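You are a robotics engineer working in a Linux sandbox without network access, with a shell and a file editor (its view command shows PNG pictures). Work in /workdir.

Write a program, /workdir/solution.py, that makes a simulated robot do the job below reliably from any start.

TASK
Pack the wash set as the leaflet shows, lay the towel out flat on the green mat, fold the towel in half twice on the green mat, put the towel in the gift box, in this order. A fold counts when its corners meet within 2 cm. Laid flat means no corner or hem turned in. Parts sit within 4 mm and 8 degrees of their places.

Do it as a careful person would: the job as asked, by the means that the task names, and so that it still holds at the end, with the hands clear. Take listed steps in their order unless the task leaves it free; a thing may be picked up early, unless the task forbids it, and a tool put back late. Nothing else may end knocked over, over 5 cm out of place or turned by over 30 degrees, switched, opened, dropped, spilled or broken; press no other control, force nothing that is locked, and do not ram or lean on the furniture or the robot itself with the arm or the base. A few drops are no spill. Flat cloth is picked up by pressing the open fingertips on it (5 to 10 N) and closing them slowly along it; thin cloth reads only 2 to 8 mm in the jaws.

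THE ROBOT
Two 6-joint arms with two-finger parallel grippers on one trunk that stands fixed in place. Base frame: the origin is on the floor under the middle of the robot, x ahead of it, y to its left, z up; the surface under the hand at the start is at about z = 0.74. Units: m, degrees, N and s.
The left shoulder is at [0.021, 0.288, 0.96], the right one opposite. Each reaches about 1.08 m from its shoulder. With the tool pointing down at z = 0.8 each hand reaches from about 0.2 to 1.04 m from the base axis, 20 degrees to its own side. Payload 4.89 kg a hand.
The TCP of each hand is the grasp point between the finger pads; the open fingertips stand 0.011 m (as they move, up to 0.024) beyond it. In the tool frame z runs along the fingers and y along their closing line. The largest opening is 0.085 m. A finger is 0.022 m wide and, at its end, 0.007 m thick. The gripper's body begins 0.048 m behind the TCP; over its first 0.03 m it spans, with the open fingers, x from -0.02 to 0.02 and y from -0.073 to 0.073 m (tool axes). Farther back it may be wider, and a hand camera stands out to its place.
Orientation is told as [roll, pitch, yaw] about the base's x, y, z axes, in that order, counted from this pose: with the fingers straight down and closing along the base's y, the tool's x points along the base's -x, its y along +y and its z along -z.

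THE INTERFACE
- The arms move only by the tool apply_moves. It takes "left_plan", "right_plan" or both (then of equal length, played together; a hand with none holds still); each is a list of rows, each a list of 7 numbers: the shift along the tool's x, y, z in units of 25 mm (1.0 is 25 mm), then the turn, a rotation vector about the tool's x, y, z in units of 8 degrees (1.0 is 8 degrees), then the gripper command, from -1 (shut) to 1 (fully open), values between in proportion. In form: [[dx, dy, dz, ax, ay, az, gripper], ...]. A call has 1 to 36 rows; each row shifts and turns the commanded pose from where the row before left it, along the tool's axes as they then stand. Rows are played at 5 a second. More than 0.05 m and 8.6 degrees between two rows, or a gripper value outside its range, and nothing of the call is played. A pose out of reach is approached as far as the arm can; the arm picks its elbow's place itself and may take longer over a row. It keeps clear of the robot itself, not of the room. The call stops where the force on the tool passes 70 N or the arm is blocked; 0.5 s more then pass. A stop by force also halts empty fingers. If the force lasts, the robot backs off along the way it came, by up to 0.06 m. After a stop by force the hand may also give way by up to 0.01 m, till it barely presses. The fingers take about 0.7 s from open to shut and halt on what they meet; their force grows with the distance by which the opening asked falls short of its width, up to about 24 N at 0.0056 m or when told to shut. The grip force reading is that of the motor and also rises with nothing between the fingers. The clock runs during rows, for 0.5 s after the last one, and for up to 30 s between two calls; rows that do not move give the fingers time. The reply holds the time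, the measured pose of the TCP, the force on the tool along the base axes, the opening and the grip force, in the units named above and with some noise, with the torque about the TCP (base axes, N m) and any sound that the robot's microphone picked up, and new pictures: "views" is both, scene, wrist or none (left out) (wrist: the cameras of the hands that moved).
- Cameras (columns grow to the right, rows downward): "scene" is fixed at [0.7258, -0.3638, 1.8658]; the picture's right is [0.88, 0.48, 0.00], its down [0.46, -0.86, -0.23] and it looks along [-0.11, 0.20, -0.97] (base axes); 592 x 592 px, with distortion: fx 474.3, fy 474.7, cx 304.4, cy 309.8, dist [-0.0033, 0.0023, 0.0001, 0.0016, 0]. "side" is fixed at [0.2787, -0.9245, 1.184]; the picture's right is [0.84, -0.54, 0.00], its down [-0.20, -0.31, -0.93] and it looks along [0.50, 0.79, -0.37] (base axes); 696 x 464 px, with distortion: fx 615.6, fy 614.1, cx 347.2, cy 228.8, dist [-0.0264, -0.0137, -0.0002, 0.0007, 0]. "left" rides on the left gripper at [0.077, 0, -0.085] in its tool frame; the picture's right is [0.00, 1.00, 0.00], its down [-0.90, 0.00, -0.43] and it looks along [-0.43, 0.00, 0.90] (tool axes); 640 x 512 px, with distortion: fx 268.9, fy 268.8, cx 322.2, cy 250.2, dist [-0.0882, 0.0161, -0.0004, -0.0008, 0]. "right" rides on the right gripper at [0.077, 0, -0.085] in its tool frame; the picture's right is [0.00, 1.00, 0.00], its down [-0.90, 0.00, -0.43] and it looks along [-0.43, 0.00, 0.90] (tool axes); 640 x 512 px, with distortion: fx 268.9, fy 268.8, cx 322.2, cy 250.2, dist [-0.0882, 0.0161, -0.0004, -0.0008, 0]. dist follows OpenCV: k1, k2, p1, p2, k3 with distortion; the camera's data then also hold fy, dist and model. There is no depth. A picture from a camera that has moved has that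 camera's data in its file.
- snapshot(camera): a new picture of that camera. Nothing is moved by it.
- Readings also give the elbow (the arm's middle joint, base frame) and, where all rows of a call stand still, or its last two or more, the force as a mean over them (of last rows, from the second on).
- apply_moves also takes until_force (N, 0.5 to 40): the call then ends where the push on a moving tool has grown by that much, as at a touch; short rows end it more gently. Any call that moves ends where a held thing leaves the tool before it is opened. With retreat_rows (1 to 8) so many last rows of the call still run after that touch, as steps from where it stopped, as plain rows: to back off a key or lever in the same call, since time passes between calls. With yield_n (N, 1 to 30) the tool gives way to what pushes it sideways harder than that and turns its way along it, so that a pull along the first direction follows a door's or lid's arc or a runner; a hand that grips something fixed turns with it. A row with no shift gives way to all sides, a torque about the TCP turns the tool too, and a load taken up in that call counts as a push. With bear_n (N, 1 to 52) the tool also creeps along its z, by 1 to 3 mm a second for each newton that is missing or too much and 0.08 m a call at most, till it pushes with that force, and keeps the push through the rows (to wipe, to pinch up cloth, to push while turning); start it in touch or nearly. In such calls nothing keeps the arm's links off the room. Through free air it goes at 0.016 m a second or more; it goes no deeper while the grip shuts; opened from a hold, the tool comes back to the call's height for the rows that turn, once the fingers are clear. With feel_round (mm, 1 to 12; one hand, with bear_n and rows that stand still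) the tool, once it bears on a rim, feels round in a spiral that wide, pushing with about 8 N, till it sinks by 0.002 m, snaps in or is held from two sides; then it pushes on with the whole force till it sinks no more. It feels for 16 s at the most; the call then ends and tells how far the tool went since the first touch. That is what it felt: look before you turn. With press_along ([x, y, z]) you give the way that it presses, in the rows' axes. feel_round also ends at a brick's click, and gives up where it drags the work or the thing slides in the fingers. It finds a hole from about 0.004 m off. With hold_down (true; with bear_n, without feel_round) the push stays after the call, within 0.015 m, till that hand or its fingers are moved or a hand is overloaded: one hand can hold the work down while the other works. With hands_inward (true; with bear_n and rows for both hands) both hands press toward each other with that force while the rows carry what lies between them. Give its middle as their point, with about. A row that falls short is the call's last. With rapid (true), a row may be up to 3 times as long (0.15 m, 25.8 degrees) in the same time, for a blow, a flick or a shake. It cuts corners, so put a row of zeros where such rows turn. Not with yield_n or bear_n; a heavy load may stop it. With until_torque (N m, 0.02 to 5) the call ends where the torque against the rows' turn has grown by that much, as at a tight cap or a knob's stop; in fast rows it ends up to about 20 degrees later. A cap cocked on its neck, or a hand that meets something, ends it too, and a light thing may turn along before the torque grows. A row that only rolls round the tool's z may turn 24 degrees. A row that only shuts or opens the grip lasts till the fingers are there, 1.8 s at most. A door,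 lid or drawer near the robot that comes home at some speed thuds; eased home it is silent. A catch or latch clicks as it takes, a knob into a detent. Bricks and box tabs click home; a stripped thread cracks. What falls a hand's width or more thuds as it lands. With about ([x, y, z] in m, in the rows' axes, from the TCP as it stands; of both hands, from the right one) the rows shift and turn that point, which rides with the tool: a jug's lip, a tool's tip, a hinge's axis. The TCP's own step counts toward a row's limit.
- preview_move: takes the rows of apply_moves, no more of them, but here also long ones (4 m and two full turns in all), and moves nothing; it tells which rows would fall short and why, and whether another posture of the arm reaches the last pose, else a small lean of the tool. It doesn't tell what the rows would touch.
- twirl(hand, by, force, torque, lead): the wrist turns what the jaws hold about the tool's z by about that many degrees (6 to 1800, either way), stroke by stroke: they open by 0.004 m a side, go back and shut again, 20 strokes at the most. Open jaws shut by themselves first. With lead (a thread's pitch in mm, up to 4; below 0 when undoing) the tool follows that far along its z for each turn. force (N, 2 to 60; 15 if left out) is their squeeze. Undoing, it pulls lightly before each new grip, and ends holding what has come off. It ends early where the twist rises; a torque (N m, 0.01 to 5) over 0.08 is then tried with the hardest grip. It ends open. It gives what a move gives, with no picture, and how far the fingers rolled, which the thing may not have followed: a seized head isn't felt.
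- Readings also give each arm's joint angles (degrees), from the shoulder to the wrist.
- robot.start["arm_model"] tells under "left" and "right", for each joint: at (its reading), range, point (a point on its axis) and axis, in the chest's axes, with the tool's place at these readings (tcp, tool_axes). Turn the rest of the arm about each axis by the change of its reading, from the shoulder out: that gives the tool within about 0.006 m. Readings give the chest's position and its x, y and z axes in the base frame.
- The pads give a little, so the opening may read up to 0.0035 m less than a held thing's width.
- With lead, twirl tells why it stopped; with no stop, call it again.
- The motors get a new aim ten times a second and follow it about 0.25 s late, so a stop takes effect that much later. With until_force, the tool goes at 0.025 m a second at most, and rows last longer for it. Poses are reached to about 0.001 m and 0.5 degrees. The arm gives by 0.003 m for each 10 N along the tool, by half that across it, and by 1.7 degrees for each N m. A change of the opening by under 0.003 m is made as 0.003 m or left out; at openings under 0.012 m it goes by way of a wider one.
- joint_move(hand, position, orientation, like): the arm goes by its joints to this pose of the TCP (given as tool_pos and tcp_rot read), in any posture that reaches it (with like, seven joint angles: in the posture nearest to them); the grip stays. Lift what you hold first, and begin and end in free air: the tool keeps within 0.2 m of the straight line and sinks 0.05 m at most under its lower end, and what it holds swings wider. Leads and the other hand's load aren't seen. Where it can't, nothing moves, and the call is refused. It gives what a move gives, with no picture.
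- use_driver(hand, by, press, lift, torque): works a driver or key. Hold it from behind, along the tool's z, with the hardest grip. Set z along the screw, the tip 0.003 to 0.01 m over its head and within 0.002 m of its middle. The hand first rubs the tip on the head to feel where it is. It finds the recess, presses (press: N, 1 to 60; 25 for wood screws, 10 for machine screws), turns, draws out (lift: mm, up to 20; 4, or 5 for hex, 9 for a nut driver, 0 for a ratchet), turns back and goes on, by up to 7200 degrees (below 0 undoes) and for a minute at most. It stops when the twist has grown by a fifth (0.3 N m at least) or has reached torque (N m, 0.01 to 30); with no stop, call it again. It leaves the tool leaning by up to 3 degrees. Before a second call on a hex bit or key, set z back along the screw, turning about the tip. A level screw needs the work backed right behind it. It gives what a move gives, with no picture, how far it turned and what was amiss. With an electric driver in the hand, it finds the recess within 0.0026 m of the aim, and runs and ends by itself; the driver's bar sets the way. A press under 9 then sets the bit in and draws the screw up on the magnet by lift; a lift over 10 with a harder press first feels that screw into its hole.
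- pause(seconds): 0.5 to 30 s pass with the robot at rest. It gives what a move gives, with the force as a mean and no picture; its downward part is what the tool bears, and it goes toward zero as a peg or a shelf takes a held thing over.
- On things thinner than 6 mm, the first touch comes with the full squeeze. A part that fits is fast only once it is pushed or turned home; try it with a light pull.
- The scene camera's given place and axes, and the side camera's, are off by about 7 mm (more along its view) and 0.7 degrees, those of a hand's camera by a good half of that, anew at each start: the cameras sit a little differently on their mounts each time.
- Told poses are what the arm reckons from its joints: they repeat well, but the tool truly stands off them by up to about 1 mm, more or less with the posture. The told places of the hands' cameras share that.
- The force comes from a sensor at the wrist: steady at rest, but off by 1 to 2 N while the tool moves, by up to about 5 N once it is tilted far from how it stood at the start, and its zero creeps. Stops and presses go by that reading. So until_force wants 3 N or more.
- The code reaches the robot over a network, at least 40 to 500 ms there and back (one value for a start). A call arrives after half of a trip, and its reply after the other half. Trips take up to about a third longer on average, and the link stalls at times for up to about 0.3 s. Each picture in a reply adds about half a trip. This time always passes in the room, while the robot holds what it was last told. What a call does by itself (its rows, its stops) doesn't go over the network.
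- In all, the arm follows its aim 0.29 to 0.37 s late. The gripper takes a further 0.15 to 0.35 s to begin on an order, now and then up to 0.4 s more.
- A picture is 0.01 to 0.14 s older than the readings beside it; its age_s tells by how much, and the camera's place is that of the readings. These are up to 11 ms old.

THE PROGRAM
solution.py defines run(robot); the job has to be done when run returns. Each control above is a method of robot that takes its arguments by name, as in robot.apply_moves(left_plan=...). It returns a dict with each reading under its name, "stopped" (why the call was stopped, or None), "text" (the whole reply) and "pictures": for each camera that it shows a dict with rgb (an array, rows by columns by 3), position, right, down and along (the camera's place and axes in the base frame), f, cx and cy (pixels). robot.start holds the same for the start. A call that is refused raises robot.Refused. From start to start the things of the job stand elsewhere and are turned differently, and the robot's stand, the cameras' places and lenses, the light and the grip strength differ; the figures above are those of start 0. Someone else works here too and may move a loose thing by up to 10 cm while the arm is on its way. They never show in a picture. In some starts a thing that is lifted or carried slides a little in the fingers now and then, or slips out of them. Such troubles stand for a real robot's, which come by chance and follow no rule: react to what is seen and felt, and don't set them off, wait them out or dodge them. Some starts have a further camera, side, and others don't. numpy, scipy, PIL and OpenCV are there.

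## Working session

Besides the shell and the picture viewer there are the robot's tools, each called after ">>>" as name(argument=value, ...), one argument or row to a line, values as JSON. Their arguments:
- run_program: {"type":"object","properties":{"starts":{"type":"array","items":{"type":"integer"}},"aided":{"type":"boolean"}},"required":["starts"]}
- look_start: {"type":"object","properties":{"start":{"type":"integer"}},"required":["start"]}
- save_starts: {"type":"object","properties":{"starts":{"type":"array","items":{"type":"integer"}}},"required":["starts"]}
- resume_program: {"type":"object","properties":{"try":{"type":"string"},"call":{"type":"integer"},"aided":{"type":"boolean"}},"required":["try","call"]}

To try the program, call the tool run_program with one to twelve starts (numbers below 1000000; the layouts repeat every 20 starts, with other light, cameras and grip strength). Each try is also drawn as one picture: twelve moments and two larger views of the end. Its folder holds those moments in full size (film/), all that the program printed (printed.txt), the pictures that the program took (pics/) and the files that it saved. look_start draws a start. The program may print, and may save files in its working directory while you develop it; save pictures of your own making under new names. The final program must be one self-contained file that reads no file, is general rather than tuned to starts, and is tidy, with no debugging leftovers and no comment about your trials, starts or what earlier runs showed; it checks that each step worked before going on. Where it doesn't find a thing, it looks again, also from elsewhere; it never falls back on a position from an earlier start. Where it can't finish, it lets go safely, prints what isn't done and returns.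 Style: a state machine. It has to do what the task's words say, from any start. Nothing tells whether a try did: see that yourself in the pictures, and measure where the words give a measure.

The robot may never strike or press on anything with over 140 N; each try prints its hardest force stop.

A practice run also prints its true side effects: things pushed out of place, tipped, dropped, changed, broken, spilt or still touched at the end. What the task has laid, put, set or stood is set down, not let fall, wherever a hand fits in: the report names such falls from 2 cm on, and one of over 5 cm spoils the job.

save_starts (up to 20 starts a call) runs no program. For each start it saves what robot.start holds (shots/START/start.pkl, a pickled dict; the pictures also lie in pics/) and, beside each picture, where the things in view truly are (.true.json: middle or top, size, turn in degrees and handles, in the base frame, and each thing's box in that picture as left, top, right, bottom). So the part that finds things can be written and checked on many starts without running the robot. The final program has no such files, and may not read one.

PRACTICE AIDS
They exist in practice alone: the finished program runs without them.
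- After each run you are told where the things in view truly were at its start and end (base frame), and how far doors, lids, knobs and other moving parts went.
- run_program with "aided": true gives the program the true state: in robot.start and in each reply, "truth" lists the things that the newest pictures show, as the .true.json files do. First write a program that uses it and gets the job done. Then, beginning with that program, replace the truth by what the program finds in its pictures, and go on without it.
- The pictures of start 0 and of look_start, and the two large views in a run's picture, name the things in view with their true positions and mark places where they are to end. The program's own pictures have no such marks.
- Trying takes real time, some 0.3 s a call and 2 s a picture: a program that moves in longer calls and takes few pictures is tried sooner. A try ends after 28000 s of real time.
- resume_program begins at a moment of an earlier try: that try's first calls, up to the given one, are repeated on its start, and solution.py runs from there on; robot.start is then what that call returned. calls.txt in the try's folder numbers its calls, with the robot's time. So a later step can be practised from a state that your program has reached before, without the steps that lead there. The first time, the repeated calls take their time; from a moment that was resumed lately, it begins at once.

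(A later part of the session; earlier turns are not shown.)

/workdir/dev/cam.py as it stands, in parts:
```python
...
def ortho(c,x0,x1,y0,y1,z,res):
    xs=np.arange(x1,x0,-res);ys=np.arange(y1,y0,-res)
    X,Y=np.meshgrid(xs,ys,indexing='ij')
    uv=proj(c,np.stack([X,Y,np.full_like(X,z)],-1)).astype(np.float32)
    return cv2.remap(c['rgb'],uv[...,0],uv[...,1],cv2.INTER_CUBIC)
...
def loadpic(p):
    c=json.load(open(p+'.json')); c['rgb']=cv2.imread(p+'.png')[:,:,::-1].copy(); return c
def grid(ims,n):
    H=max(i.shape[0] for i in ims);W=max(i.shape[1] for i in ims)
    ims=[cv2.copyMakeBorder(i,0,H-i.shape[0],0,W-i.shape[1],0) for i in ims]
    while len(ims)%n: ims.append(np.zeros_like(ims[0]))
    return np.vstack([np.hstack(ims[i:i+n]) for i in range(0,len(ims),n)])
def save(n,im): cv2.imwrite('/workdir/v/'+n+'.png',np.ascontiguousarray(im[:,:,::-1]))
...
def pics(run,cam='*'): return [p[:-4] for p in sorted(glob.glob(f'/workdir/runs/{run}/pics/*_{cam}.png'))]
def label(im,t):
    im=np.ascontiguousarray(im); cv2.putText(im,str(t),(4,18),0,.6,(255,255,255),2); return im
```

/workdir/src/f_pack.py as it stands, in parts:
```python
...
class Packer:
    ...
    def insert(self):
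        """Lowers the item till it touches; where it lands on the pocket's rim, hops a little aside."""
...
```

```bash
cd /workdir; sed -n 1230,1824p solution.py
```

```text
        bare = (redness(view.plan(view.rgb, grid, MAT_TOP)) < -5) & ~within(to_local(self.box, grid), (0, 0), BOX_HALF)
        room = 0.004 * distance_transform_edt(bare | itself)
        merit = np.minimum(room, 0.065) - 0.15 * np.linalg.norm(grid - wanted, axis=-1)
        spot = grid.reshape(-1, 2)[merit.argmax()]
        self.clearing = np.array([*spot, heading(spot - SHOULDER['right'][:2]) + 90])
        return self.pick_up

    def pick_up(self):
        """Takes a fallen item from above, if the fingers have room on both sides of it."""
        arms, item = self.arms, ITEMS[self.name]
        middle = compose(self.loose[self.name], (UP * item.height / 2, np.eye(3)))[0]
        arms.go('right', (at_height(middle - (0.02, 0, 0), CRUISE), tool(), OPEN))
        if not self.confirm(arms.look('right'), 5.0):
            return self.survey
        plans = plan_lying_grasps(item, self.loose[self.name], {**self.neighbours(), **self.seats()}, self.box)
        if not plans:
            return self.survey
        if plans[0][0] > CRAMPED and self.attempt(f'free the {self.name}', 12) % 4 < 3:
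            return self.nudge
        _, self.grasp, ground = plans[(self.tries[f'stand the {self.name} up'] - 1) // 2 % len(plans)]
        return self.lay_aside if self.seize(*self.grasp.hand_pose(ground, self.grasp.pick_yaw)) else self.survey

    def nudge(self):
        """Rolls or slides a fallen item, under the fingertips, away from what it lies against."""
        arms, item = self.arms, ITEMS[self.name]
        foot, axes = self.loose[self.name]
        body = np.vstack(body_of(item, (foot, axes)))
        across = 0.02 * np.cross(UP, axes[:, 2])
        way = max((across, -across), key=lambda way: clearance(body + way / 2, self.neighbours(), self.box))
        R = tool(wrap(heading(way), 180))
        above = tcp_for(at_height(foot + 0.4 * item.height * axes[:, 2], body[:, 2].max() + 0.035), R, 0.0)
        arms.go('right', (at_height(above, CRUISE), R, 0.0), (above, R, 0.0), speed=0.12)
        arms.shift('right', -0.045 * UP, speed=0.02, until_force=3)
        arms.shift('right', way, speed=0.015, bear_n=3)
        arms.rise('right', CRUISE, speed=0.08)
        self.loose[self.name] = (foot + way * (0.5 if item.is_round else 1.0), axes)
        return self.pick_up

    def lay_aside(self):
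        """Lays the fallen item on the mat, where the hand has room to lean."""
        arms, item = self.arms, ITEMS[self.name]
        foot, axes = self.loose[self.name]
        yaw = wrap(self.grasp.pick_yaw + self.clearing[2] - heading(axes[:, 2]))
        R, halfway = (tool(angle, self.grasp.tilt) for angle in (yaw, (yaw + self.grasp.pick_yaw) / 2))
        goal = at_height(to_base(self.clearing, (-item.height / 2, 0)), foot[2] + MAT_TOP - TABLE)
        lifted = arms.shift('right', 0.13 * UP, speed=0.12)
        above = self.hand_for(goal + 0.13 * UP, R)
        if not (lifted and arms.go('right', ((arms.aim['right'][0] + above[0]) / 2, halfway, None), above,
                                   self.hand_for(goal + 0.03 * UP, R), speed=0.12)):
            return self.lost
        self.put_down()
        self.loose[self.name] = (goal, turn(UP, yaw - self.grasp.pick_yaw) @ axes)
        return self.stand_up

    def free_spot(self, tilt):
        """The place before the box, and the yaw, with most room to stand the held item with a leaning hand."""
        others = self.neighbours()
        erect = Grasp(self.grasp.width + 0.01, 0.62 * ITEMS[self.name].height - 0.01, tilt)
        around = ITEMS['mug'].ring(0.0, 0.045, 0.045)
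        feet = at_height(to_base(self.box, grid_round((-0.18, 0.0), (0.02, 0.16), 0.02).reshape(-1, 2)), TABLE)
        return min(itertools.product(feet, range(-60, 121, 30)),
                   key=lambda option: erect.cost(*option, others, 0.13, self.box)
                   - 300 * clearance(option[0] + around, others, self.box))

    def stand_up(self):
        """Takes the item with the hand leaning over its top, leans the hand the other way and sets it down."""
        arms, item = self.arms, ITEMS[self.name]
        laid = self.loose[self.name]
        arms.go('right', (at_height(self.clearing, CRUISE), tool(self.clearing[2] - 90), OPEN))
        if not self.confirm(arms.look('right'), 6.0):
            self.loose[self.name] = laid
        yaw = self.clearing[2] + wrap(heading(self.loose[self.name][1][:, 2]) - self.clearing[2])
        self.grasp, ground = lying_grasp(item, self.loose[self.name], 0.62 * item.height, yaw, -55)
        if not self.seize(*self.grasp.hand_pose(ground, yaw), play=0.025):
            return self.survey
        foot, put_yaw = self.free_spot(35)
        R = tool(put_yaw, 35)
        erect = self.hand_for(at_height(self.clearing, CARRY), tool(yaw, 35))
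        if not (arms.shift('right', 0.13 * UP, speed=0.12)
                and arms.go('right', erect, self.hand_for(at_height(foot, CARRY), R), self.hand_for(foot + 0.02 * UP, R),
                            speed=0.12)):
            return self.lost
        self.loose[self.name] = upright(place_of(compose(arms.pose('right'), self.held)))
        self.put_down()
        arms.go('right', (None, tool(), None))
        return self.approach
# ---------------------------------------------------------------- the job: the towel

PINCH = 0.045             # opening at which a hem is pinched, and so the length that it rolls up
CLEAR = 0.002             # room between the fingertips and cloth that they pass over
DRAWN = 0.013             # how far pinching and lifting an edge commonly draws the opposite one along
LEAD = 0.045              # how far short of that edge the fingertips stop, as the hem reaches beyond them
ARC = ((0.06, 0.3), (0.25, 0.8), (0.5, 1.0), (0.72, 0.7), (0.88, 0.25), (1.0, 0.0))   # shares of way and height
MEET = 0.02               # how far apart the corners of a fold may lie
OVERHANG = 0.023          # how far the folded towel's open edge is slid over the table's edge


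def poised(hand, xy, z, R, width=0.0, axis=None):
    """A target with the fingertips over xy, their lowest corner at height z.

    The hand leans away from the shoulder, if need be about a given axis, as far as its reach demands.
    """
    across = at_height(-left_of(unit(xy - SHOULDER[hand][:2])), 0.0)
    axis = across if axis is None else axis * np.copysign(1, axis @ across)
    for lean in range(0, 51, 2):
        Q = turn(axis, lean) @ R
        drop = 0.011 * abs(Q[2, 0]) + (width / 2 + 0.007) * abs(Q[2, 1])
        p = tcp_for(at_height(xy, z + drop), Q, width)
        if within_reach(hand, p, Q, 0.797):
            break
    return p, Q, width


def scooping(place, x, z, tilt, width):
    """A target that leans along the x of a pose on the table, with the lower fingertip at (x, 0, z)."""
    R = turn(UP, place[2]) @ turn((0, -1, 0), tilt) @ tool(-90)
    gap = max(width, 0.012)
    return tcp_for(at_height(to_base(place, (x, 0)), z) + R[:, 1] * gap / 2, R, gap), R, width


def jaws_along(inward, yaw):
    """The yaw, near the given one, at which the jaws close along this direction."""
    return yaw + wrap(heading(inward) - 90 - yaw, 180)


@dataclass
class Hold:
    """A place on the cloth's edge and the way in which a hand takes it."""
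    point: np.ndarray
    inward: np.ndarray
    yaw: float


class Job(Packer):
    """Spreads, folds and packs the towel once the wash set is in the box."""

    def __init__(self, robot):
        super().__init__(robot)
        self.mat = self.towel = None
        self.crease = self.length = self.overhang = None
        self.lay_aim = np.array([-0.01, -0.002])
        self.flat = self.turned = self.boxed = self.doubted = False
        self.folded = self.spreads = self.refolds = 0
        self.apart = self.force_zero = 0.0

    def after_packing(self):
        self.arms.rise('right', 0.95)
        return self.find_mat

    def find_mat(self):
        """Looks at the mat from several sides, to learn both its place and the left camera's."""
        arms = self.arms
        count = self.attempt('find the mat', 4)
        spot = to_base(self.box, (-0.1 - 0.05 * (count % 2), 0.4 + 0.06 * count))
        arms.move(step(left=poised('left', spot, 1.04, tool(), OPEN), right=PARKED['right']))
        views = [arms.look('left')]
        rough, score = search_mark(views[0], MAT, spot + (0.05, 0), (0.36, 0.4))
        if score < 0.4:
            return self.find_mat
        for x, y, z, yaw in ((-0.1, -0.06, 0.93, 50), (-0.04, 0.06, 0.95, -60), (-0.03, 0.22, 1.02, 0)):
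            arms.go('left', poised('left', to_base(rough, (x, y)), z, tool(yaw), OPEN))
            views.append(arms.look('left'))
        self.mat, mount, share = fit_mark(views, MAT, rough, (0.014, 0.008, 0.005, 0.003), calibrate=True)
        if share < 0.5:
            return self.find_mat
        arms.mount['left'] = mount
        return self.judge_towel

    def look_at_towel(self, ahead):
        """Takes the towel's outline from above; looks from elsewhere if it isn't in the picture's middle."""
        arms = self.arms
        waiting = (at_height(to_base(self.mat, (-0.24, -0.36)), 1.0), tool(45), OPEN)
        aside = 0.05 - 0.04 * self.folded if self.towel else 0.26
        for other in (0.25, 0.0, 0.4, -0.1, 0.1, 0.0):
            lookout = poised('left', to_base(self.mat, (ahead, aside)), 1.04, tool(), OPEN)
            arms.move(step(left=lookout, right=waiting, speed=0.24))
            self.towel = find_towel(arms.look('left'), self.mat, self.cloth_top(), self.box)
            if self.towel:
                other = max(to_local(self.mat, self.towel.middle)[1], -0.1)
                if abs(other - aside) < 0.16:
                    return
            aside = other
        raise Failed('could not find the towel')

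    def cloth_top(self):
        return MAT_TOP + LAYER * (2 ** self.folded - 0.5)

    def ground(self, xy):
        return MAT_TOP if within(to_local(self.mat, xy), (0, 0), MAT_HALF) else TABLE

    def near_box(self, points, margin):
        return within(to_local(self.box, points), (0, 0), BOX_HALF + margin)

    def judge_towel(self):
        """Checks what the last step has made of the towel and chooses the next by its shape."""
        self.look_at_towel(-0.01 - 0.025 * self.folded)
        folds, local = self.towel.folds(), to_local(self.mat, self.towel.points)
        if self.near_box(self.towel.points, -0.02).any():
            return self.unfold
        if (local[:, 0] < TABLE_EDGE + 0.009).sum() > 25:
            return self.draw_back
        if folds == 0 and (abs(local) < MAT_HALF).all():
            self.flat, self.folded, self.spreads = True, 0, 0
            return self.fold_first
        if folds and folds <= self.folded:
            self.folded = folds
            if folds == 2:
                self.crease, self.length = self.towel.crease(self.turned)
            return self.draw_near if folds == 1 and local[:, 0].max() > 0.06 else self.check_fold
        if self.folded and folds != 0:
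            return self.unfold
        self.flat, self.folded = False, 0
        if folds == 0:
            self.lay_aim = np.clip(self.lay_aim - 0.3 * to_local(self.mat, self.towel.middle), -0.02, 0.02)
        hem = self.towel.near_hem()
        handy = hem and to_local(self.mat, hem[0])[1] < 0.0 and self.handy(self.near_holds(*hem))
        patience = 4 if self.towel.area > 0.85 * TOWEL ** 2 else 2
        return self.spread if handy and (self.spreads < patience or folds == 0) else self.drag

    def corners_meet(self, hand, indices, margin):
        """Looks closely at the towel's free corners. False if they lie too far apart and refolding is worth it."""
        arms, self.apart = self.arms, 0.0
        for corner in self.towel.corner_poses()[indices]:
            arms.go(hand, poised(hand, to_base(corner, (-0.008, -0.008)) + (0, 0.077), 0.87, tool(90), OPEN))
            seen = layer_corners(arms.look(hand), corner, self.cloth_top())
            self.apart = np.linalg.norm(seen[:, None] - seen, axis=-1).max(initial=self.apart)
        if self.apart < MEET - margin or self.refolds >= 4:
            return True
        self.refolds += 1
        return False

    def check_fold(self):
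        if self.folded == 1:
            return self.fold_second if self.corners_meet('left', [1, 2], 0.003) else self.unfold
        return self.slide_out if self.corners_meet('left', [0 if self.turned else 1], 0.003) else self.unfold

    def hover(self, *legs, **targets):
        """Takes the hands to targets in free air and notes what their force sensors read there."""
        self.arms.move(*legs, step(**targets, speed=0.24), step(**targets, rows=3))
        self.force_zero = np.clip(self.arms.push(targets), -2.5, 2.5)

    def over(self, hand, hold, z):
        """The target with one finger over the cloth and the other, lower, just beside its edge."""
        inward = at_height(hold.inward, 0.0)
        rise = 0.003 * 2 ** self.folded + self.ground(hold.point + hold.inward * PINCH) - self.ground(hold.point)
        R = turn(np.cross(inward, UP), math.degrees(rise / PINCH)) @ tool(hold.yaw)
        return poised(hand, hold.point + hold.inward * (PINCH / 2 - 0.002), z, R, PINCH, inward)

    def handy(self, holds):
        """Whether the hands reach these holds and have room there beside the box."""
        targets = {hand: self.over(hand, hold, MAT_TOP + 0.07) for hand, hold in holds.items()}
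        return all(within_reach(hand, p, R) and R[2, 2] < -0.85 and not self.near_box(holds[hand].point, 0.038)
                   for hand, (p, R, _) in targets.items())

    def pinch(self, holds):
        """Presses one finger on the cloth and lets the other sweep its edge up against it."""
        arms = self.arms
        above = {hand: self.over(hand, hold, MAT_TOP + 0.07) for hand, hold in holds.items()}
        self.hover(**above)
        views = {hand: arms.look(hand) for hand in holds}
        self.doubted = not self.doubted and not all(self.towel.agrees(views[hand], hold.point, self.cloth_top())
                                                    for hand, hold in holds.items())
        if self.doubted or not arms.arrived(above):
            return False
        if self.flat and not self.folded:
            for hand, hold in holds.items():
                hold.point -= hold.inward * edge_offset(views[hand], hold.point, -hold.inward, 0.008, self.cloth_top())
        z = MAT_TOP + 0.002 + 0.0035 * 2 ** self.folded
        arms.move(step(**{hand: self.over(hand, hold, z) for hand, hold in holds.items()}, speed=0.1))
        return self.gather(holds)

    def gather(self, hands, press=7):
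        """Shuts the jaws slowly while they press on the cloth; lifts them off if they got none."""
        arms = self.arms
        for _ in range(4):
            count = round(max(arms.gap(hand) for hand in hands) / 0.005) + 1
            plans = {}
            for hand in hands:
                widths = np.linspace(arms.gap(hand), min(arms.gap(hand), 0.013 * 2 ** (self.folded / 2)), count)
< truncated lines 280-337 >
...t, start)[1] < 0.0 or count > 1:
                path = [(start, 0.9, hold.yaw)]
                route = [(0.04, 0.15, 1.13, 0), (0.07, 0.28, 1.13, 0), (0.07, 0.17, 0.92, 0)] + route
            path += [(to_base(self.mat, (x, y)), z, yaw) for x, y, z, yaw in route]
            self.arms.go('left', *[poised('left', xy, z, tool(yaw)) for xy, z, yaw in path], speed=0.15)
            self.let_go(['left'])
        return self.judge_towel

    def near_holds(self, right, left):
        """Holds for both hands at the ends of a hem that faces the robot."""
        along = unit(left - right)
        inward = -left_of(along)
        return {hand: Hold(self.towel.edge(end - SIDE[hand] * 0.015 * along, inward), inward,
                           jaws_along(inward, -90 * SIDE[hand])) for hand, end in (('right', right), ('left', left))}

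    def spread(self):
        """Lets the towel hang by a hem and draws it flat over the table's edge."""
        count = self.attempt('lay the towel flat', 40)
        holds = self.near_holds(*self.towel.near_hem())
        pinched = self.pinch(holds)
        self.spreads += not self.doubted
        if not pinched:
            return self.judge_towel
        start = {hand: self.tips(hand) for hand in HANDS}
        span = np.linalg.norm(start['left'] - start['right'])
        right = self.lay_aim[1] - (span / 2 if count else TOWEL / 2 - 0.017)
        last = self.lay_aim[0] + TOWEL / 2 - LEAD

        def ends(x):
            return {hand: (to_base(self.mat, (x, right + span * (hand == 'left'))), self.mat[2] - 90 * SIDE[hand])
                    for hand in HANDS}

        def leg(x, z, **pace):
            return step(**{hand: poised(hand, xy, z, tool(yaw)) for hand, (xy, yaw) in ends(x).items()}, **pace)
        lift = step(**{hand: poised(hand, start[hand], 0.8, tool(holds[hand].yaw)) for hand in HANDS}, speed=0.12)
        landing = (leg(last - 0.03, 0.757, speed=0.12), leg(last, MAT_TOP + LAYER + CLEAR, speed=0.08))
        if not self.convey(lift, leg(-0.16, 0.98), leg(TABLE_EDGE - 0.07, 1.0), leg(TABLE_EDGE - 0.06, 0.88, speed=0.15),
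                           leg(TABLE_EDGE + 0.02, 0.81, speed=0.15), leg(-0.05, 0.775, speed=0.15), *landing):
            self.arms.move(*landing)
        self.stroke_out(ends(last), direction(self.mat[2]), 1)
        return self.judge_towel

    def fold_over(self, holds, opposite, outward, height):
        """Carries the pinched edge in an arc toward points on the opposite edge and strokes it out there.

        If a hand loses the cloth on the way, the edge is laid back where it was.
        """
        arms, layers = self.arms, 2 ** (self.folded + 1)
        start = {hand: self.tips(hand) for hand in holds}
        goals = {hand: opposite[hand] - LEAD * outward for hand in holds}
        yaws = {hand: jaws_along(outward, hold.yaw) for hand, hold in holds.items()}

        def leg(share, rise):
            return step(**{hand: poised(hand, start[hand] + share * (goals[hand] - start[hand]),
                                        MAT_TOP + layers * LAYER + CLEAR + rise * height,
                                        tool(hold.yaw + share * (yaws[hand] - hold.yaw)))
                           for hand, hold in holds.items()}, speed=0.12)
        carried = self.convey(*[leg(*station) for station in ARC[:4]])
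        for hand in holds if carried else ():
            # Cloth that the pinch has drawn in or rolled up is given out again when it is stroked.
            drawn = -edge_offset(arms.look(hand), opposite[hand] - DRAWN * outward, outward, 0.028, self.cloth_top())
            rolled = arms.gap(hand) - 0.005 if layers == 2 else 0.0
            goals[hand] -= outward * np.clip(2.2 * drawn + 3.5 * rolled, -0.025, 0.025)
        if carried and self.convey(*[leg(*station) for station in ARC[4:]]):
            self.stroke_out({hand: (goals[hand], yaws[hand]) for hand in holds}, outward, layers)
            self.folded += 1
        else:
            arms.move(leg(0.25, 0.6), leg(0, 0))
            self.stroke_out({hand: (start[hand], hold.yaw) for hand, hold in holds.items()}, -outward, layers // 2)

    def fold_first(self):
        """Folds the near hem onto the far one with both hands."""
        self.attempt('fold the towel', 12)
        near_right, far_right, far_left, near_left = self.towel.corners()
        holds = self.near_holds(near_right, near_left)
        if self.pinch(holds):
            along = unit(far_left - far_right)
            half = np.linalg.norm(self.tips('left') - self.tips('right')) / 2
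            opposite = {hand: (far_left + far_right) / 2 + (SIDE[hand] * half - 0.0065) * along for hand in HANDS}
            self.fold_over(holds, opposite, -left_of(along), 0.08)
        return self.judge_towel

    def draw_near(self):
        """Slides the halved towel toward the robot with both hands, so that they can work on it upright."""
        self.attempt('slide the towel nearer', 12)
        arms = self.arms
        near_right, _, _, near_left = self.towel.corners()
        along = unit(near_left - near_right)
        spots = {hand: (near_right + near_left) / 2 + 0.1 * SIDE[hand] * along - 0.035 * left_of(along) for hand in HANDS}
        self.hover(**{hand: poised(hand, spots[hand], 0.82, tool()) for hand in HANDS})
        arms.move(step(**{hand: poised(hand, spots[hand], MAT_TOP + 2 * LAYER + CLEAR, tool()) for hand in HANDS},
                       speed=0.1))
        rest, plans = [0, 0, 0, 0, 0, 0, -1], {}
        for hand in HANDS:
            way = at_height(to_base(self.mat, (-0.115, 0.1 * SIDE[hand])) - spots[hand], 0.0) @ arms.aim[hand][1]
            plans[hand] = [rest] * 5 + [[*(way / 12 / 0.025), 0, 0, 0, -1]] * 12 + [rest]
        arms.play(plans, bear_n=3.5 + self.force_zero)
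        arms.move(step(**{hand: (arms.aim[hand][0] + 0.07 * UP, None, None) for hand in HANDS}, speed=0.12))
        return self.judge_towel

    def fold_second(self):
        """Folds the left end onto the right one with the left hand."""
        self.attempt('fold the towel again', 12)
        near_right, far_right, far_left, near_left = self.towel.corners()
        outward = unit(far_right + near_right - far_left - near_left)
        point = self.towel.edge(far_left + 0.05 * unit(near_left - far_left), outward)
        holds = {'left': Hold(point, outward, jaws_along(outward, 0))}
        self.turned = False
        if self.pinch(holds):
            opposite = self.towel.edge(far_right + 0.048 * unit(near_right - far_right), -outward)
            self.fold_over(holds, {'left': opposite}, outward, 0.06)
        return self.judge_towel

    def slide(self, goal, spin=0.0):
        """Presses the open left hand on the towel's middle and slides that to the goal, turning it on the way."""
        arms, middle, width = self.arms, self.towel.middle, 0.075
        yaw = self.mat[2] - spin
        self.hover(left=poised('left', middle, 0.82, tool(yaw), width))
        arms.go('left', poised('left', middle, MAT_TOP + 4 * LAYER + CLEAR, tool(yaw), width), speed=0.08)
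        rest = (None, None, None)
        arms.move(step(left=rest, rows=12),
                  step(left=(at_height(goal, arms.aim['left'][0][2]), tool(self.mat[2]), None), speed=0.05,
                       rows=round(abs(spin) / 6.5) + 1), step(left=rest), bear_n=5 + self.force_zero)
        arms.shift('left', 0.06 * UP, speed=0.1)

    def draw_back(self):
        """Slides a towel that hangs over the table's edge back onto the mat."""
        self.attempt('get the towel back on the mat', 5)
        self.slide(self.towel.middle + 0.09 * direction(self.mat[2]))
        return self.judge_towel

    def slide_out(self):
        """Turns the folded towel's open edge to the robot and slides it a little over the table's edge."""
        if self.attempt('slide the towel to the edge of the table', 20) % 7 == 6:
            return self.unfold
        goal = np.array([*to_base(self.mat, (TABLE_EDGE - OVERHANG + self.length, -0.07)), self.mat[2]])
        self.slide(to_base(goal, to_local(self.crease, self.towel.middle)), 1.04 * wrap(goal[2] - self.crease[2]))
        self.turned = True
        return self.check_overhang

    def check_overhang(self):
        self.look_at_towel(-0.11)
        width = self.towel.sides()[1]
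        self.crease, on_table = self.towel.crease(self.turned)
        if not (0.4 < width / TOWEL < 0.57 and self.towel.area > 0.88 * width * on_table):
            return self.judge_towel
        self.overhang = TABLE_EDGE - to_local(self.mat, to_base(self.crease, (-self.length, 0)))[0]
        if abs(self.overhang - OVERHANG) > 0.009 or abs(wrap(self.crease[2] - self.mat[2])) > 10:
            return self.slide_out
        return self.take_packet

    def take_packet(self):
        """Takes the overhanging edge by its faces, with one finger from below, and lifts the towel."""
        arms = self.arms
        count = self.attempt('take the folded towel', 12)
        edge = np.array([*to_base(self.crease, (self.overhang - self.length - 0.006, 0)), self.crease[2]])
        slant = 47 - count % 5
        below = scooping(edge, -0.034, 0.711, slant, OPEN)
        arms.move(step(left=PARKED['left'], right=scooping(edge, -0.034, 0.85, 45, OPEN), speed=0.24))
        arms.go('right', below, speed=0.15)
        if arms.arrived({'right': below}):
            arms.go('right', scooping(edge, 0, 0.711, slant, OPEN), speed=0.025, until_force=6)
            arms.move(step(right=scooping(edge, 0, MAT_TOP + CLEAR, 40, OPEN), speed=0.03),
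                      *[step(right=scooping(edge, 0, MAT_TOP + CLEAR, 40, width), rows=4)
                        for width in (0.06, 0.035, 0.012, 0.0)])
            lift = [step(right=scooping(edge, x, z, tilt, 0.0), speed=0.1)
                    for x, z, tilt in ((0.015, 0.785, 40), (0.05, 0.83, 45), (0.095, 0.875, 45), (0.105, 0.935, 45))]
            if self.has_cloth(['right']) and self.convey(*lift):
                return self.lay_packet
            arms.grip('right', OPEN)
        arms.shift('right', -0.03 * arms.aim['right'][1][:, 2], 0.14 * UP, speed=0.1)
        return self.check_overhang

    def lay_packet(self):
        """Checks where the box is and lays the packet on its floor, creased edge first."""
        arms = self.arms
        count, before = self.attempt('reach the gift box with the towel', 20), self.box
        bed = np.array([*to_base(self.box, (self.overhang + 0.006 - self.length / 2, 0.063)), self.box[2]])

        def leg(x, z, width=0.0, **pace):
            return step(right=scooping(bed, x, z, 45, width), **pace)
        if not self.convey(leg(0.03, 0.935 + 0.03 * (count % 2), speed=0.12), leg(0.03, 0.935 + 0.03 * (count % 2))):
            return self.judge_towel
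        hanging = arms.pose('right')[0] + list(itertools.product((-0.03, 0.04), (-0.08, 0.08), (0.01, -0.15)))
        seen = self.track_box(arms.look('right'), [hanging])
        if np.linalg.norm(self.box[:2] - before[:2]) > 0.008 or not seen and count < 2:
            return self.lay_packet
        self.convey(*[leg(x, z, speed=0.08)
                      for x, z in ((0.1, 0.93), (0.1, 0.873), (0.068, 0.828), (0.031, 0.792), (0, 0.777))])
        arms.move(leg(0, 0.777, 0.05, rows=5), leg(0, 0.777, 0.05, rows=3), leg(-0.035, 0.812, 0.05, speed=0.04),
                  leg(-0.045, 0.87, 0.05, speed=0.12))
        return self.check_packet

    def check_packet(self):
        arms = self.arms
        for x in (-0.01, -0.06, 0.03):
            arms.go('right', poised('right', to_base(self.box, (x, 0.07)), 0.98, tool(), OPEN))
            towel = find_towel(arms.look('right'), self.mat, self.cloth_top(), self.box)
            if towel and towel.folds() == 2 and within(to_local(self.box, towel.points), (0, 0), BOX_HALF).all():
                self.towel = towel
                self.boxed = self.corners_meet('right', [0], 0.0015)
                return self.withdraw if self.boxed else self.unfold
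        return self.judge_towel

    def unfold(self):
        """Starts afresh with a towel that is badly folded or placed: lifts it by its top layer onto the mat."""
        arms = self.arms
        count = self.attempt('get the towel open again', 18)
        self.flat, self.folded, self.spreads = False, 0, 0
        spots = grid_round(self.towel.middle, (0.1, 0.1), 0.01).reshape(-1, 2)
        free = ~self.near_box(spots, 0.04) | within(to_local(self.box, spots), (0, 0.08), (0.05, 0.05))
        spot = max(spots[free], key=self.towel.depth, default=self.towel.middle)
        hand = 'right' if to_local(self.mat, spot)[1] < -0.1 else 'left'
        R, width = tool(self.box[2] + 90 * SIDE[hand]), 0.036 + 0.005 * (count % 3)
        self.hover(step(**{other: PARKED[other] for other in HANDS if other != hand}),
                   step(**{hand: poised(hand, spot, 0.92, R, width)}), **{hand: poised(hand, spot, 0.82, R, width)})
        arms.go(hand, poised(hand, spot, MAT_TOP, R, width), speed=0.025, until_force=3)
        if self.gather([hand], 4):
            path = [(spot, 1.1)] + [(to_base(self.mat, (x, y)), z) for x, y, z in
                                    ((-0.06, -0.02, 1.1), (-0.06, -0.02, 0.95), (-0.09, 0.12, 0.775))]
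            arms.go(hand, *[poised(hand, xy, z, R) for xy, z in path], speed=0.15)
            self.let_go([hand])
        arms.rise(hand, 0.95)
        return self.judge_towel

    def withdraw(self):
        for hand in HANDS:
            self.arms.rise(hand, 0.95)
        self.arms.move(step(**PARKED))

    def give_up(self, reason):
        """Sets down whatever a hand holds, clears the hands away and tells what is left to do."""
        arms = self.arms
        left = [f'pack the {name}' for name in ITEMS if name not in self.packed]
        left += [what for what, done in (('lay the towel flat', self.flat), ('fold the towel twice', self.folded == 2),
                                         ('put the towel in the gift box', self.boxed)) if not done]
        print(f'Stopped: {reason}. Not done: {", ".join(left) or "clear the hands away"}.')
        try:
            for hand in HANDS:
                if 0.002 < arms.gap(hand) and arms.opening[hand] < arms.gap(hand) - 0.002:
                    arms.go(hand, (at_height(arms.aim[hand][0], TABLE + 0.035), None, None), speed=0.025, until_force=4)
                    arms.grip(hand, min(arms.gap(hand) + 0.02, OPEN))
            self.withdraw()
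        except arms.robot.Refused as refusal:
            print(f'The hands could not be cleared away: {refusal}')


def run(robot):
    job = Job(robot)
    state = job.find_box
    try:
        while state:
            state = state()
    except (Failed, robot.Refused) as reason:
        job.give_up(reason)
    else:
        print('The wash set and the folded towel are in the gift box.')
        if job.apart > MEET:
            print(f"Not done: bring the towel's corners together; they lie {job.apart * 1000:.0f} mm apart.")
```

```bash
cd /workdir; head -c 1500 runs/030_start205/calls.txt; echo; for s in 200 201 202 203 204 205 206 207 208 209 210 211; do echo $s $(ls runs/030_start$s/pics/*_left.png | wc -l) $(ls runs/030_start$s/pics/*_right.png | wc -l) $(grep -ci 'stop\|left the\|slip' runs/030_start$s/calls.txt); done; ls runs/030_start205/pics | head
```

```text
1 4.9 s apply_moves
2 5.2 s snapshot
3 8.4 s apply_moves
4 8.5 s snapshot
5 11.1 s apply_moves
6 11.2 s snapshot
7 13.9 s apply_moves
8 14.0 s snapshot
9 17.8 s apply_moves
10 17.9 s snapshot
11 19.5 s apply_moves
12 19.6 s snapshot
13 21.2 s apply_moves
14 21.3 s snapshot
15 52.9 s apply_moves
16 53.0 s snapshot
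17 54.9 s apply_moves
18 59.5 s apply_moves
19 61.3 s apply_moves
20 63.2 s apply_moves
21 65.6 s apply_moves
22 65.7 s snapshot
23 67.7 s apply_moves
24 67.8 s snapshot
25 69.6 s apply_moves
26 72.8 s apply_moves
27 74.6 s apply_moves
28 76.1 s apply_moves
29 76.2 s snapshot
30 77.8 s apply_moves
31 79.0 s apply_moves
32 81.2 s apply_moves
33 81.3 s snapshot
34 83.2 s apply_moves
35 87.1 s apply_moves
36 89.8 s apply_moves
37 91.7 s apply_moves
38 93.8 s apply_moves
39 93.9 s snapshot
40 96.0 s apply_moves
41 96.1 s snapshot
42 97.7 s apply_moves
43 100.8 s apply_moves
44 102.6 s apply_moves
45 104.0 s apply_moves
46 104.1 s snapshot
47 105.6 s apply_moves
48 106.9 s apply_moves
49 108.9 s apply_moves
50 109.0 s snapshot
51 110.7 s apply_moves
52 115.3 s apply_moves
53 117.7 s apply_moves
54 119.7 s apply_moves
55 121.3 s apply_moves
56 121.4 s snapshot
57 123.2 s apply_moves
58 123.2 s snapshot
59 125.0 s apply_moves
60 128.2 s apply_moves
61 129.8 s apply_moves
62 131.3 s apply_moves
63 131.4 s snapshot
64 133.0 s apply_moves
65 135.6 s apply_moves
66 135.7 s snapshot
67 137.3 s apply_moves
68 140.2 s apply_moves
69 142.2 s apply_moves
70 144.2 s apply_moves
71 14
200 41 51 0
201 21 42 0
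202 21 42 0
203 24 42 0
204 23 43 0
205 24 43 0
206 36 56 0
207 21 42 0
208 26 43 0
209 23 43 0
210 21 42 0
211 39 47 0
000_left.json
000_left.png
000_right.json
000_right.png
000_scene.json
000_scene.png
000_side.json
000_side.png
002_right.json
002_right.png
```

```bash
cd /workdir; cat > dev/stages.py <<'EOF'
import sys; sys.path.insert(0,'/workdir/dev')
from cam import *
run=sys.argv[1]; name=sys.argv[2]; ims=[]
for s in sys.argv[3:]:
    ps=[p for p in pics(f'{run}_start{s}','left')[1:]]
    cs=[(p,loadpic(p)) for p in ps]
    hi=[(p,c) for p,c in cs if c['position'][2]>1.09][2:]
    for p,c in hi:
        x,y=c['position'][:2]
        im=ortho(c,0.60,1.10,-0.22,0.46,0.745,0.0034)
        ims.append(label(im,f"{s} {os.path.basename(p)[:3]}"))
save(name,grid(ims,8))
EOF
python3 dev/stages.py 030 st030a 200 201 202 203 204 205; python3 dev/stages.py 030 st030b 206 207 208 209 210 211
```

```text
(no output)
```

View /workdir/v/st030a.png

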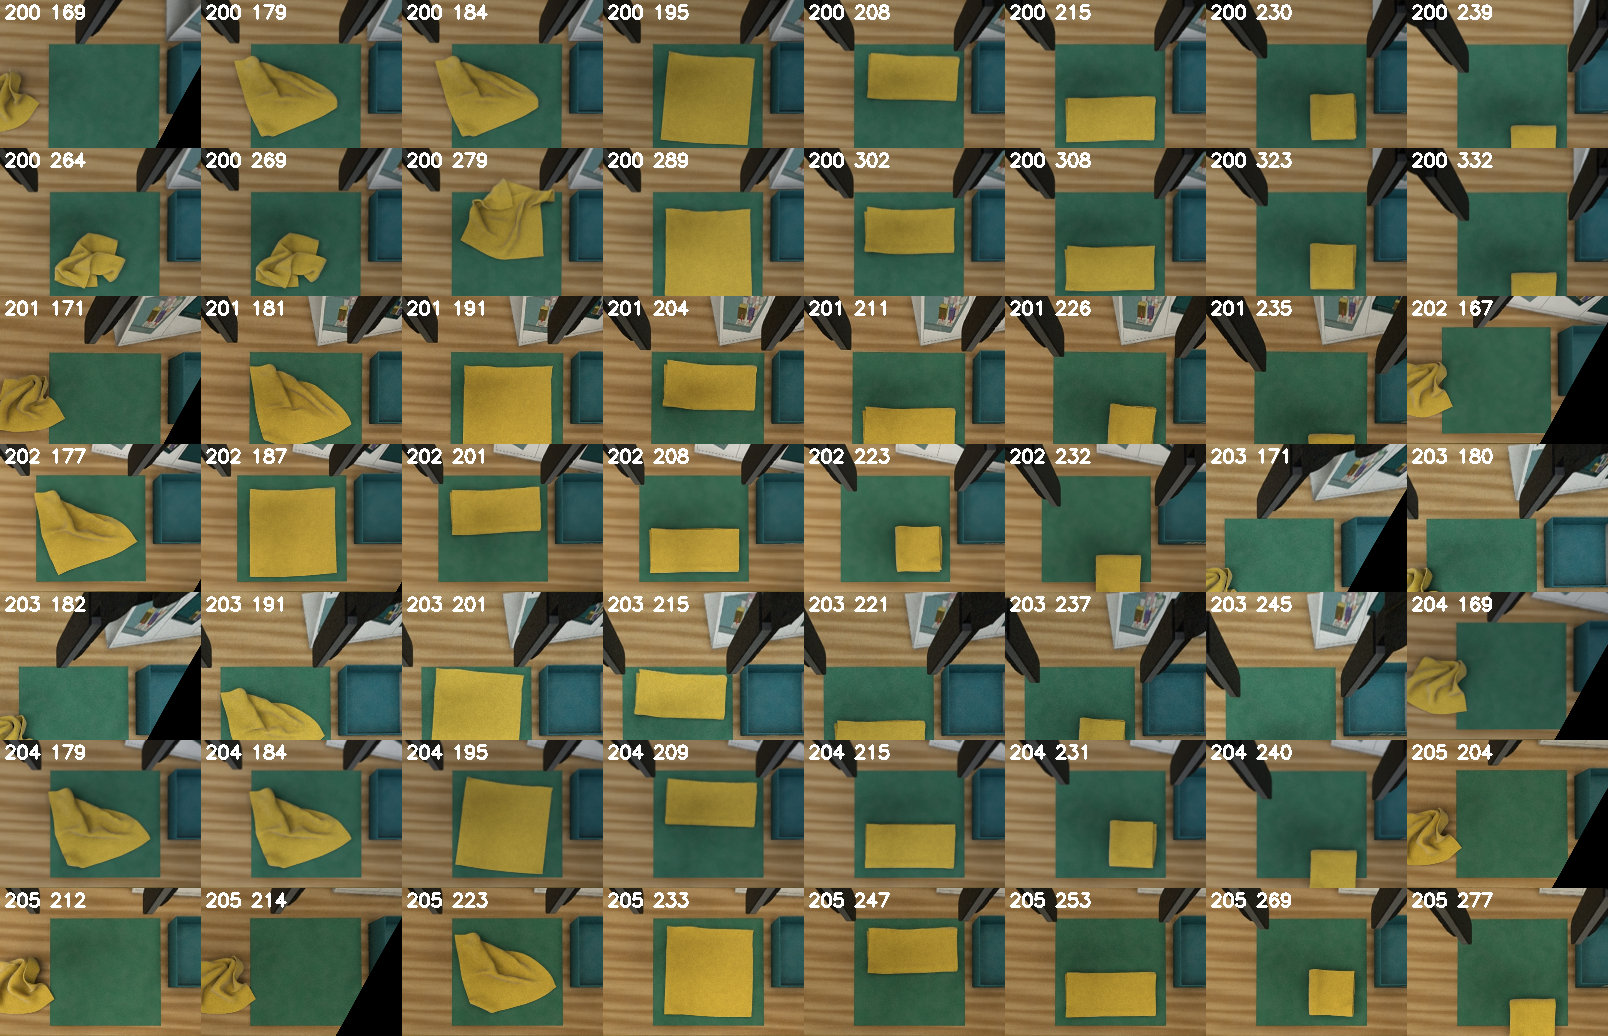

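View /workdir/v/st030b.png

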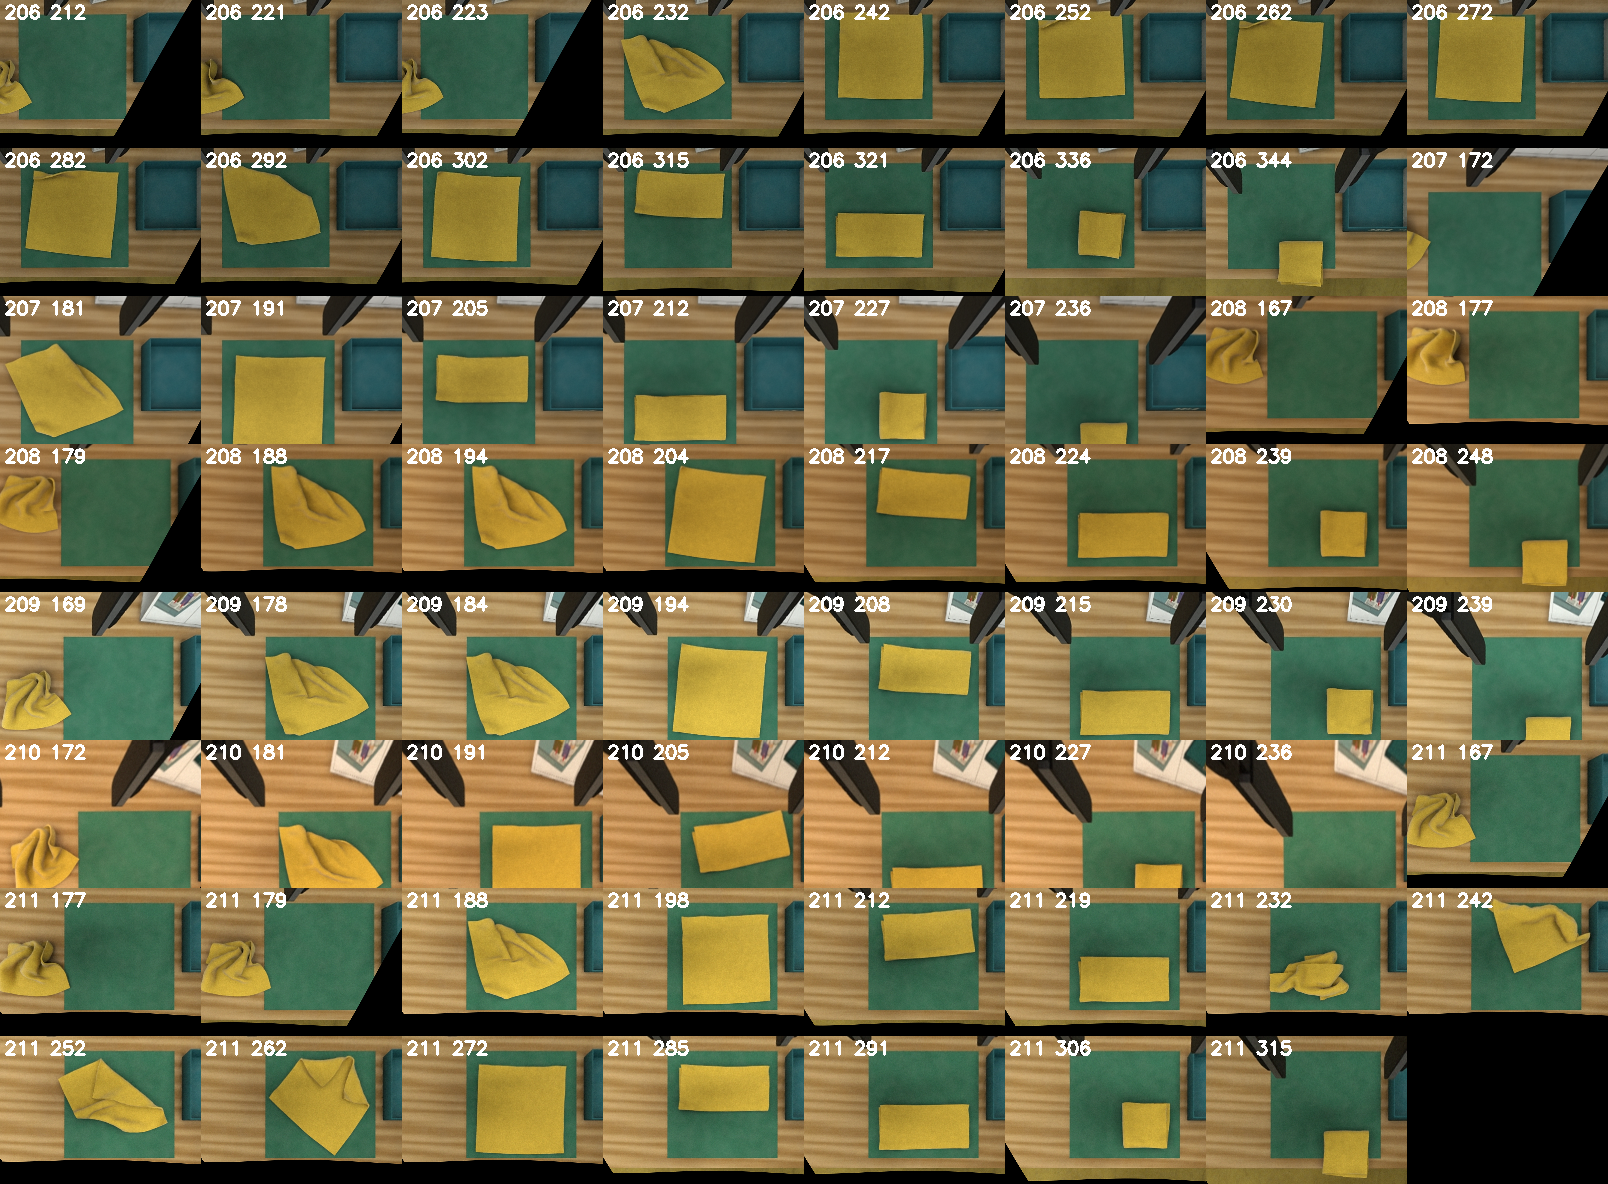

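```bash
cd /workdir; cat > /tmp/pk.py <<'EOF'
import sys; sys.path.insert(0,'/workdir/dev')
from cam import *
for s in (205,206):
    ps=pics(f'030_start{s}','right')
    ims=[label(cv2.resize(loadpic(p)['rgb'],(240,192),interpolation=cv2.INTER_AREA),os.path.basename(p)[:3]) for p in ps if int(os.path.basename(p)[:3])<215]
    save(f'pk{s}',grid(ims,7))
EOF
python3 /tmp/pk.py; awk '{printf "%s:%s%s ",$1,$2,substr($4,1,1)}' runs/030_start205/calls.txt | cut -c1-2600
```

```text
1:4.9a 2:5.2s 3:8.4a 4:8.5s 5:11.1a 6:11.2s 7:13.9a 8:14.0s 9:17.8a 10:17.9s 11:19.5a 12:19.6s 13:21.2a 14:21.3s 15:52.9a 16:53.0s 17:54.9a 18:59.5a 19:61.3a 20:63.2a 21:65.6a 22:65.7s 23:67.7a 24:67.8s 25:69.6a 26:72.8a 27:74.6a 28:76.1a 29:76.2s 30:77.8a 31:79.0a 32:81.2a 33:81.3s 34:83.2a 35:87.1a 36:89.8a 37:91.7a 38:93.8a 39:93.9s 40:96.0a 41:96.1s 42:97.7a 43:100.8a 44:102.6a 45:104.0a 46:104.1s 47:105.6a 48:106.9a 49:108.9a 50:109.0s 51:110.7a 52:115.3a 53:117.7a 54:119.7a 55:121.3a 56:121.4s 57:123.2a 58:123.2s 59:125.0a 60:128.2a 61:129.8a 62:131.3a 63:131.4s 64:133.0a 65:135.6a 66:135.7s 67:137.3a 68:140.2a 69:142.2a 70:144.2a 71:146.1a 72:146.2s 73:147.9a 74:148.0s 75:149.6a 76:152.8a 77:154.6a 78:155.8a 79:155.9s 80:157.4a 81:159.4a 82:159.5s 83:160.7a 84:163.7a 85:165.5a 86:167.4a 87:171.6a 88:171.7s 89:173.4a 90:173.5s 91:175.1a 92:177.1a 93:178.3a 94:179.5a 95:180.7a 96:181.9a 97:183.1a 98:184.3a 99:185.5a 100:187.8a 101:189.6a 102:190.8a 103:190.8s 104:192.3a 105:192.4s 106:193.9a 107:198.7a 108:198.8s 109:200.3a 110:205.3a 111:207.3a 112:209.3a 113:212.0a 114:212.1s 115:213.9a 116:214.0s 117:215.5a 118:217.6a 119:218.7a 120:219.9a 121:221.1a 122:222.3a 123:223.5a 124:224.7a 125:225.9a 126:227.1a 127:228.3a 128:229.6a 129:230.7a 130:231.9a 131:233.1a 132:234.3a 133:235.7a 134:236.9a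 135:238.3a 136:239.6a 137:240.9a 138:242.2a 139:243.6a 140:245.9a 141:247.7a 142:249.4a 143:249.5s 144:251.0a 145:252.0a 146:253.4a 147:253.5s 148:254.8a 149:259.6a 150:261.3a 151:263.3a 152:264.7a 153:264.8s 154:267.4a 155:267.5s 156:269.0a 157:271.1a 158:272.5a 159:274.9a 160:276.7a 161:278.2a 162:278.3s 163:279.8a 164:280.9a 165:284.7a 166:284.8s 167:287.1a 168:287.2s 169:290.8a 170:290.9s 171:293.3a 172:293.4s 173:296.4a 174:296.5s 175:299.1a 176:299.2s 177:300.8a 178:307.4a 179:309.8a 180:311.7a 181:311.9s 182:314.2a 183:314.3s 184:317.2a 185:317.3s 186:318.9a 187:325.3a 188:329.5a 189:331.9a 190:333.9a 191:333.9s 192:337.4a 193:337.4s 194:337.6s 195:339.3a 196:348.5a 197:356.2a 198:360.6a 199:363.7a 200:363.8s 201:367.6a 202:367.7s 203:367.9s 204:369.5a 205:380.3a 206:383.3a 207:383.4s 208:383.5s 209:385.1a 210:388.7a 211:391.9a 212:392.0s 213:395.4a 214:397.0a 215:401.4a 216:402.7a 217:405.8a 218:405.9s 219:410.1a 220:410.2s 221:412.7a 222:412.8s 223:416.4a 224:416.5s 225:418.1a 226:425.4a 227:428.5a 228:428.6s 229:431.2a 230:434.9a 231:437.8a 232:437.9s 233:441.2a 234:441.2s 235:443.1a 236:444.8a 237:451.2a 238:452.7a 239:454.5a 240:454.6s 241:460.0a 242:461.8a 243:464.0a 244:470.8a 245:474.3a 246:477.9a 247:478.2s 248:483.1a 249:487.4a 250:490.6a 251:
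```

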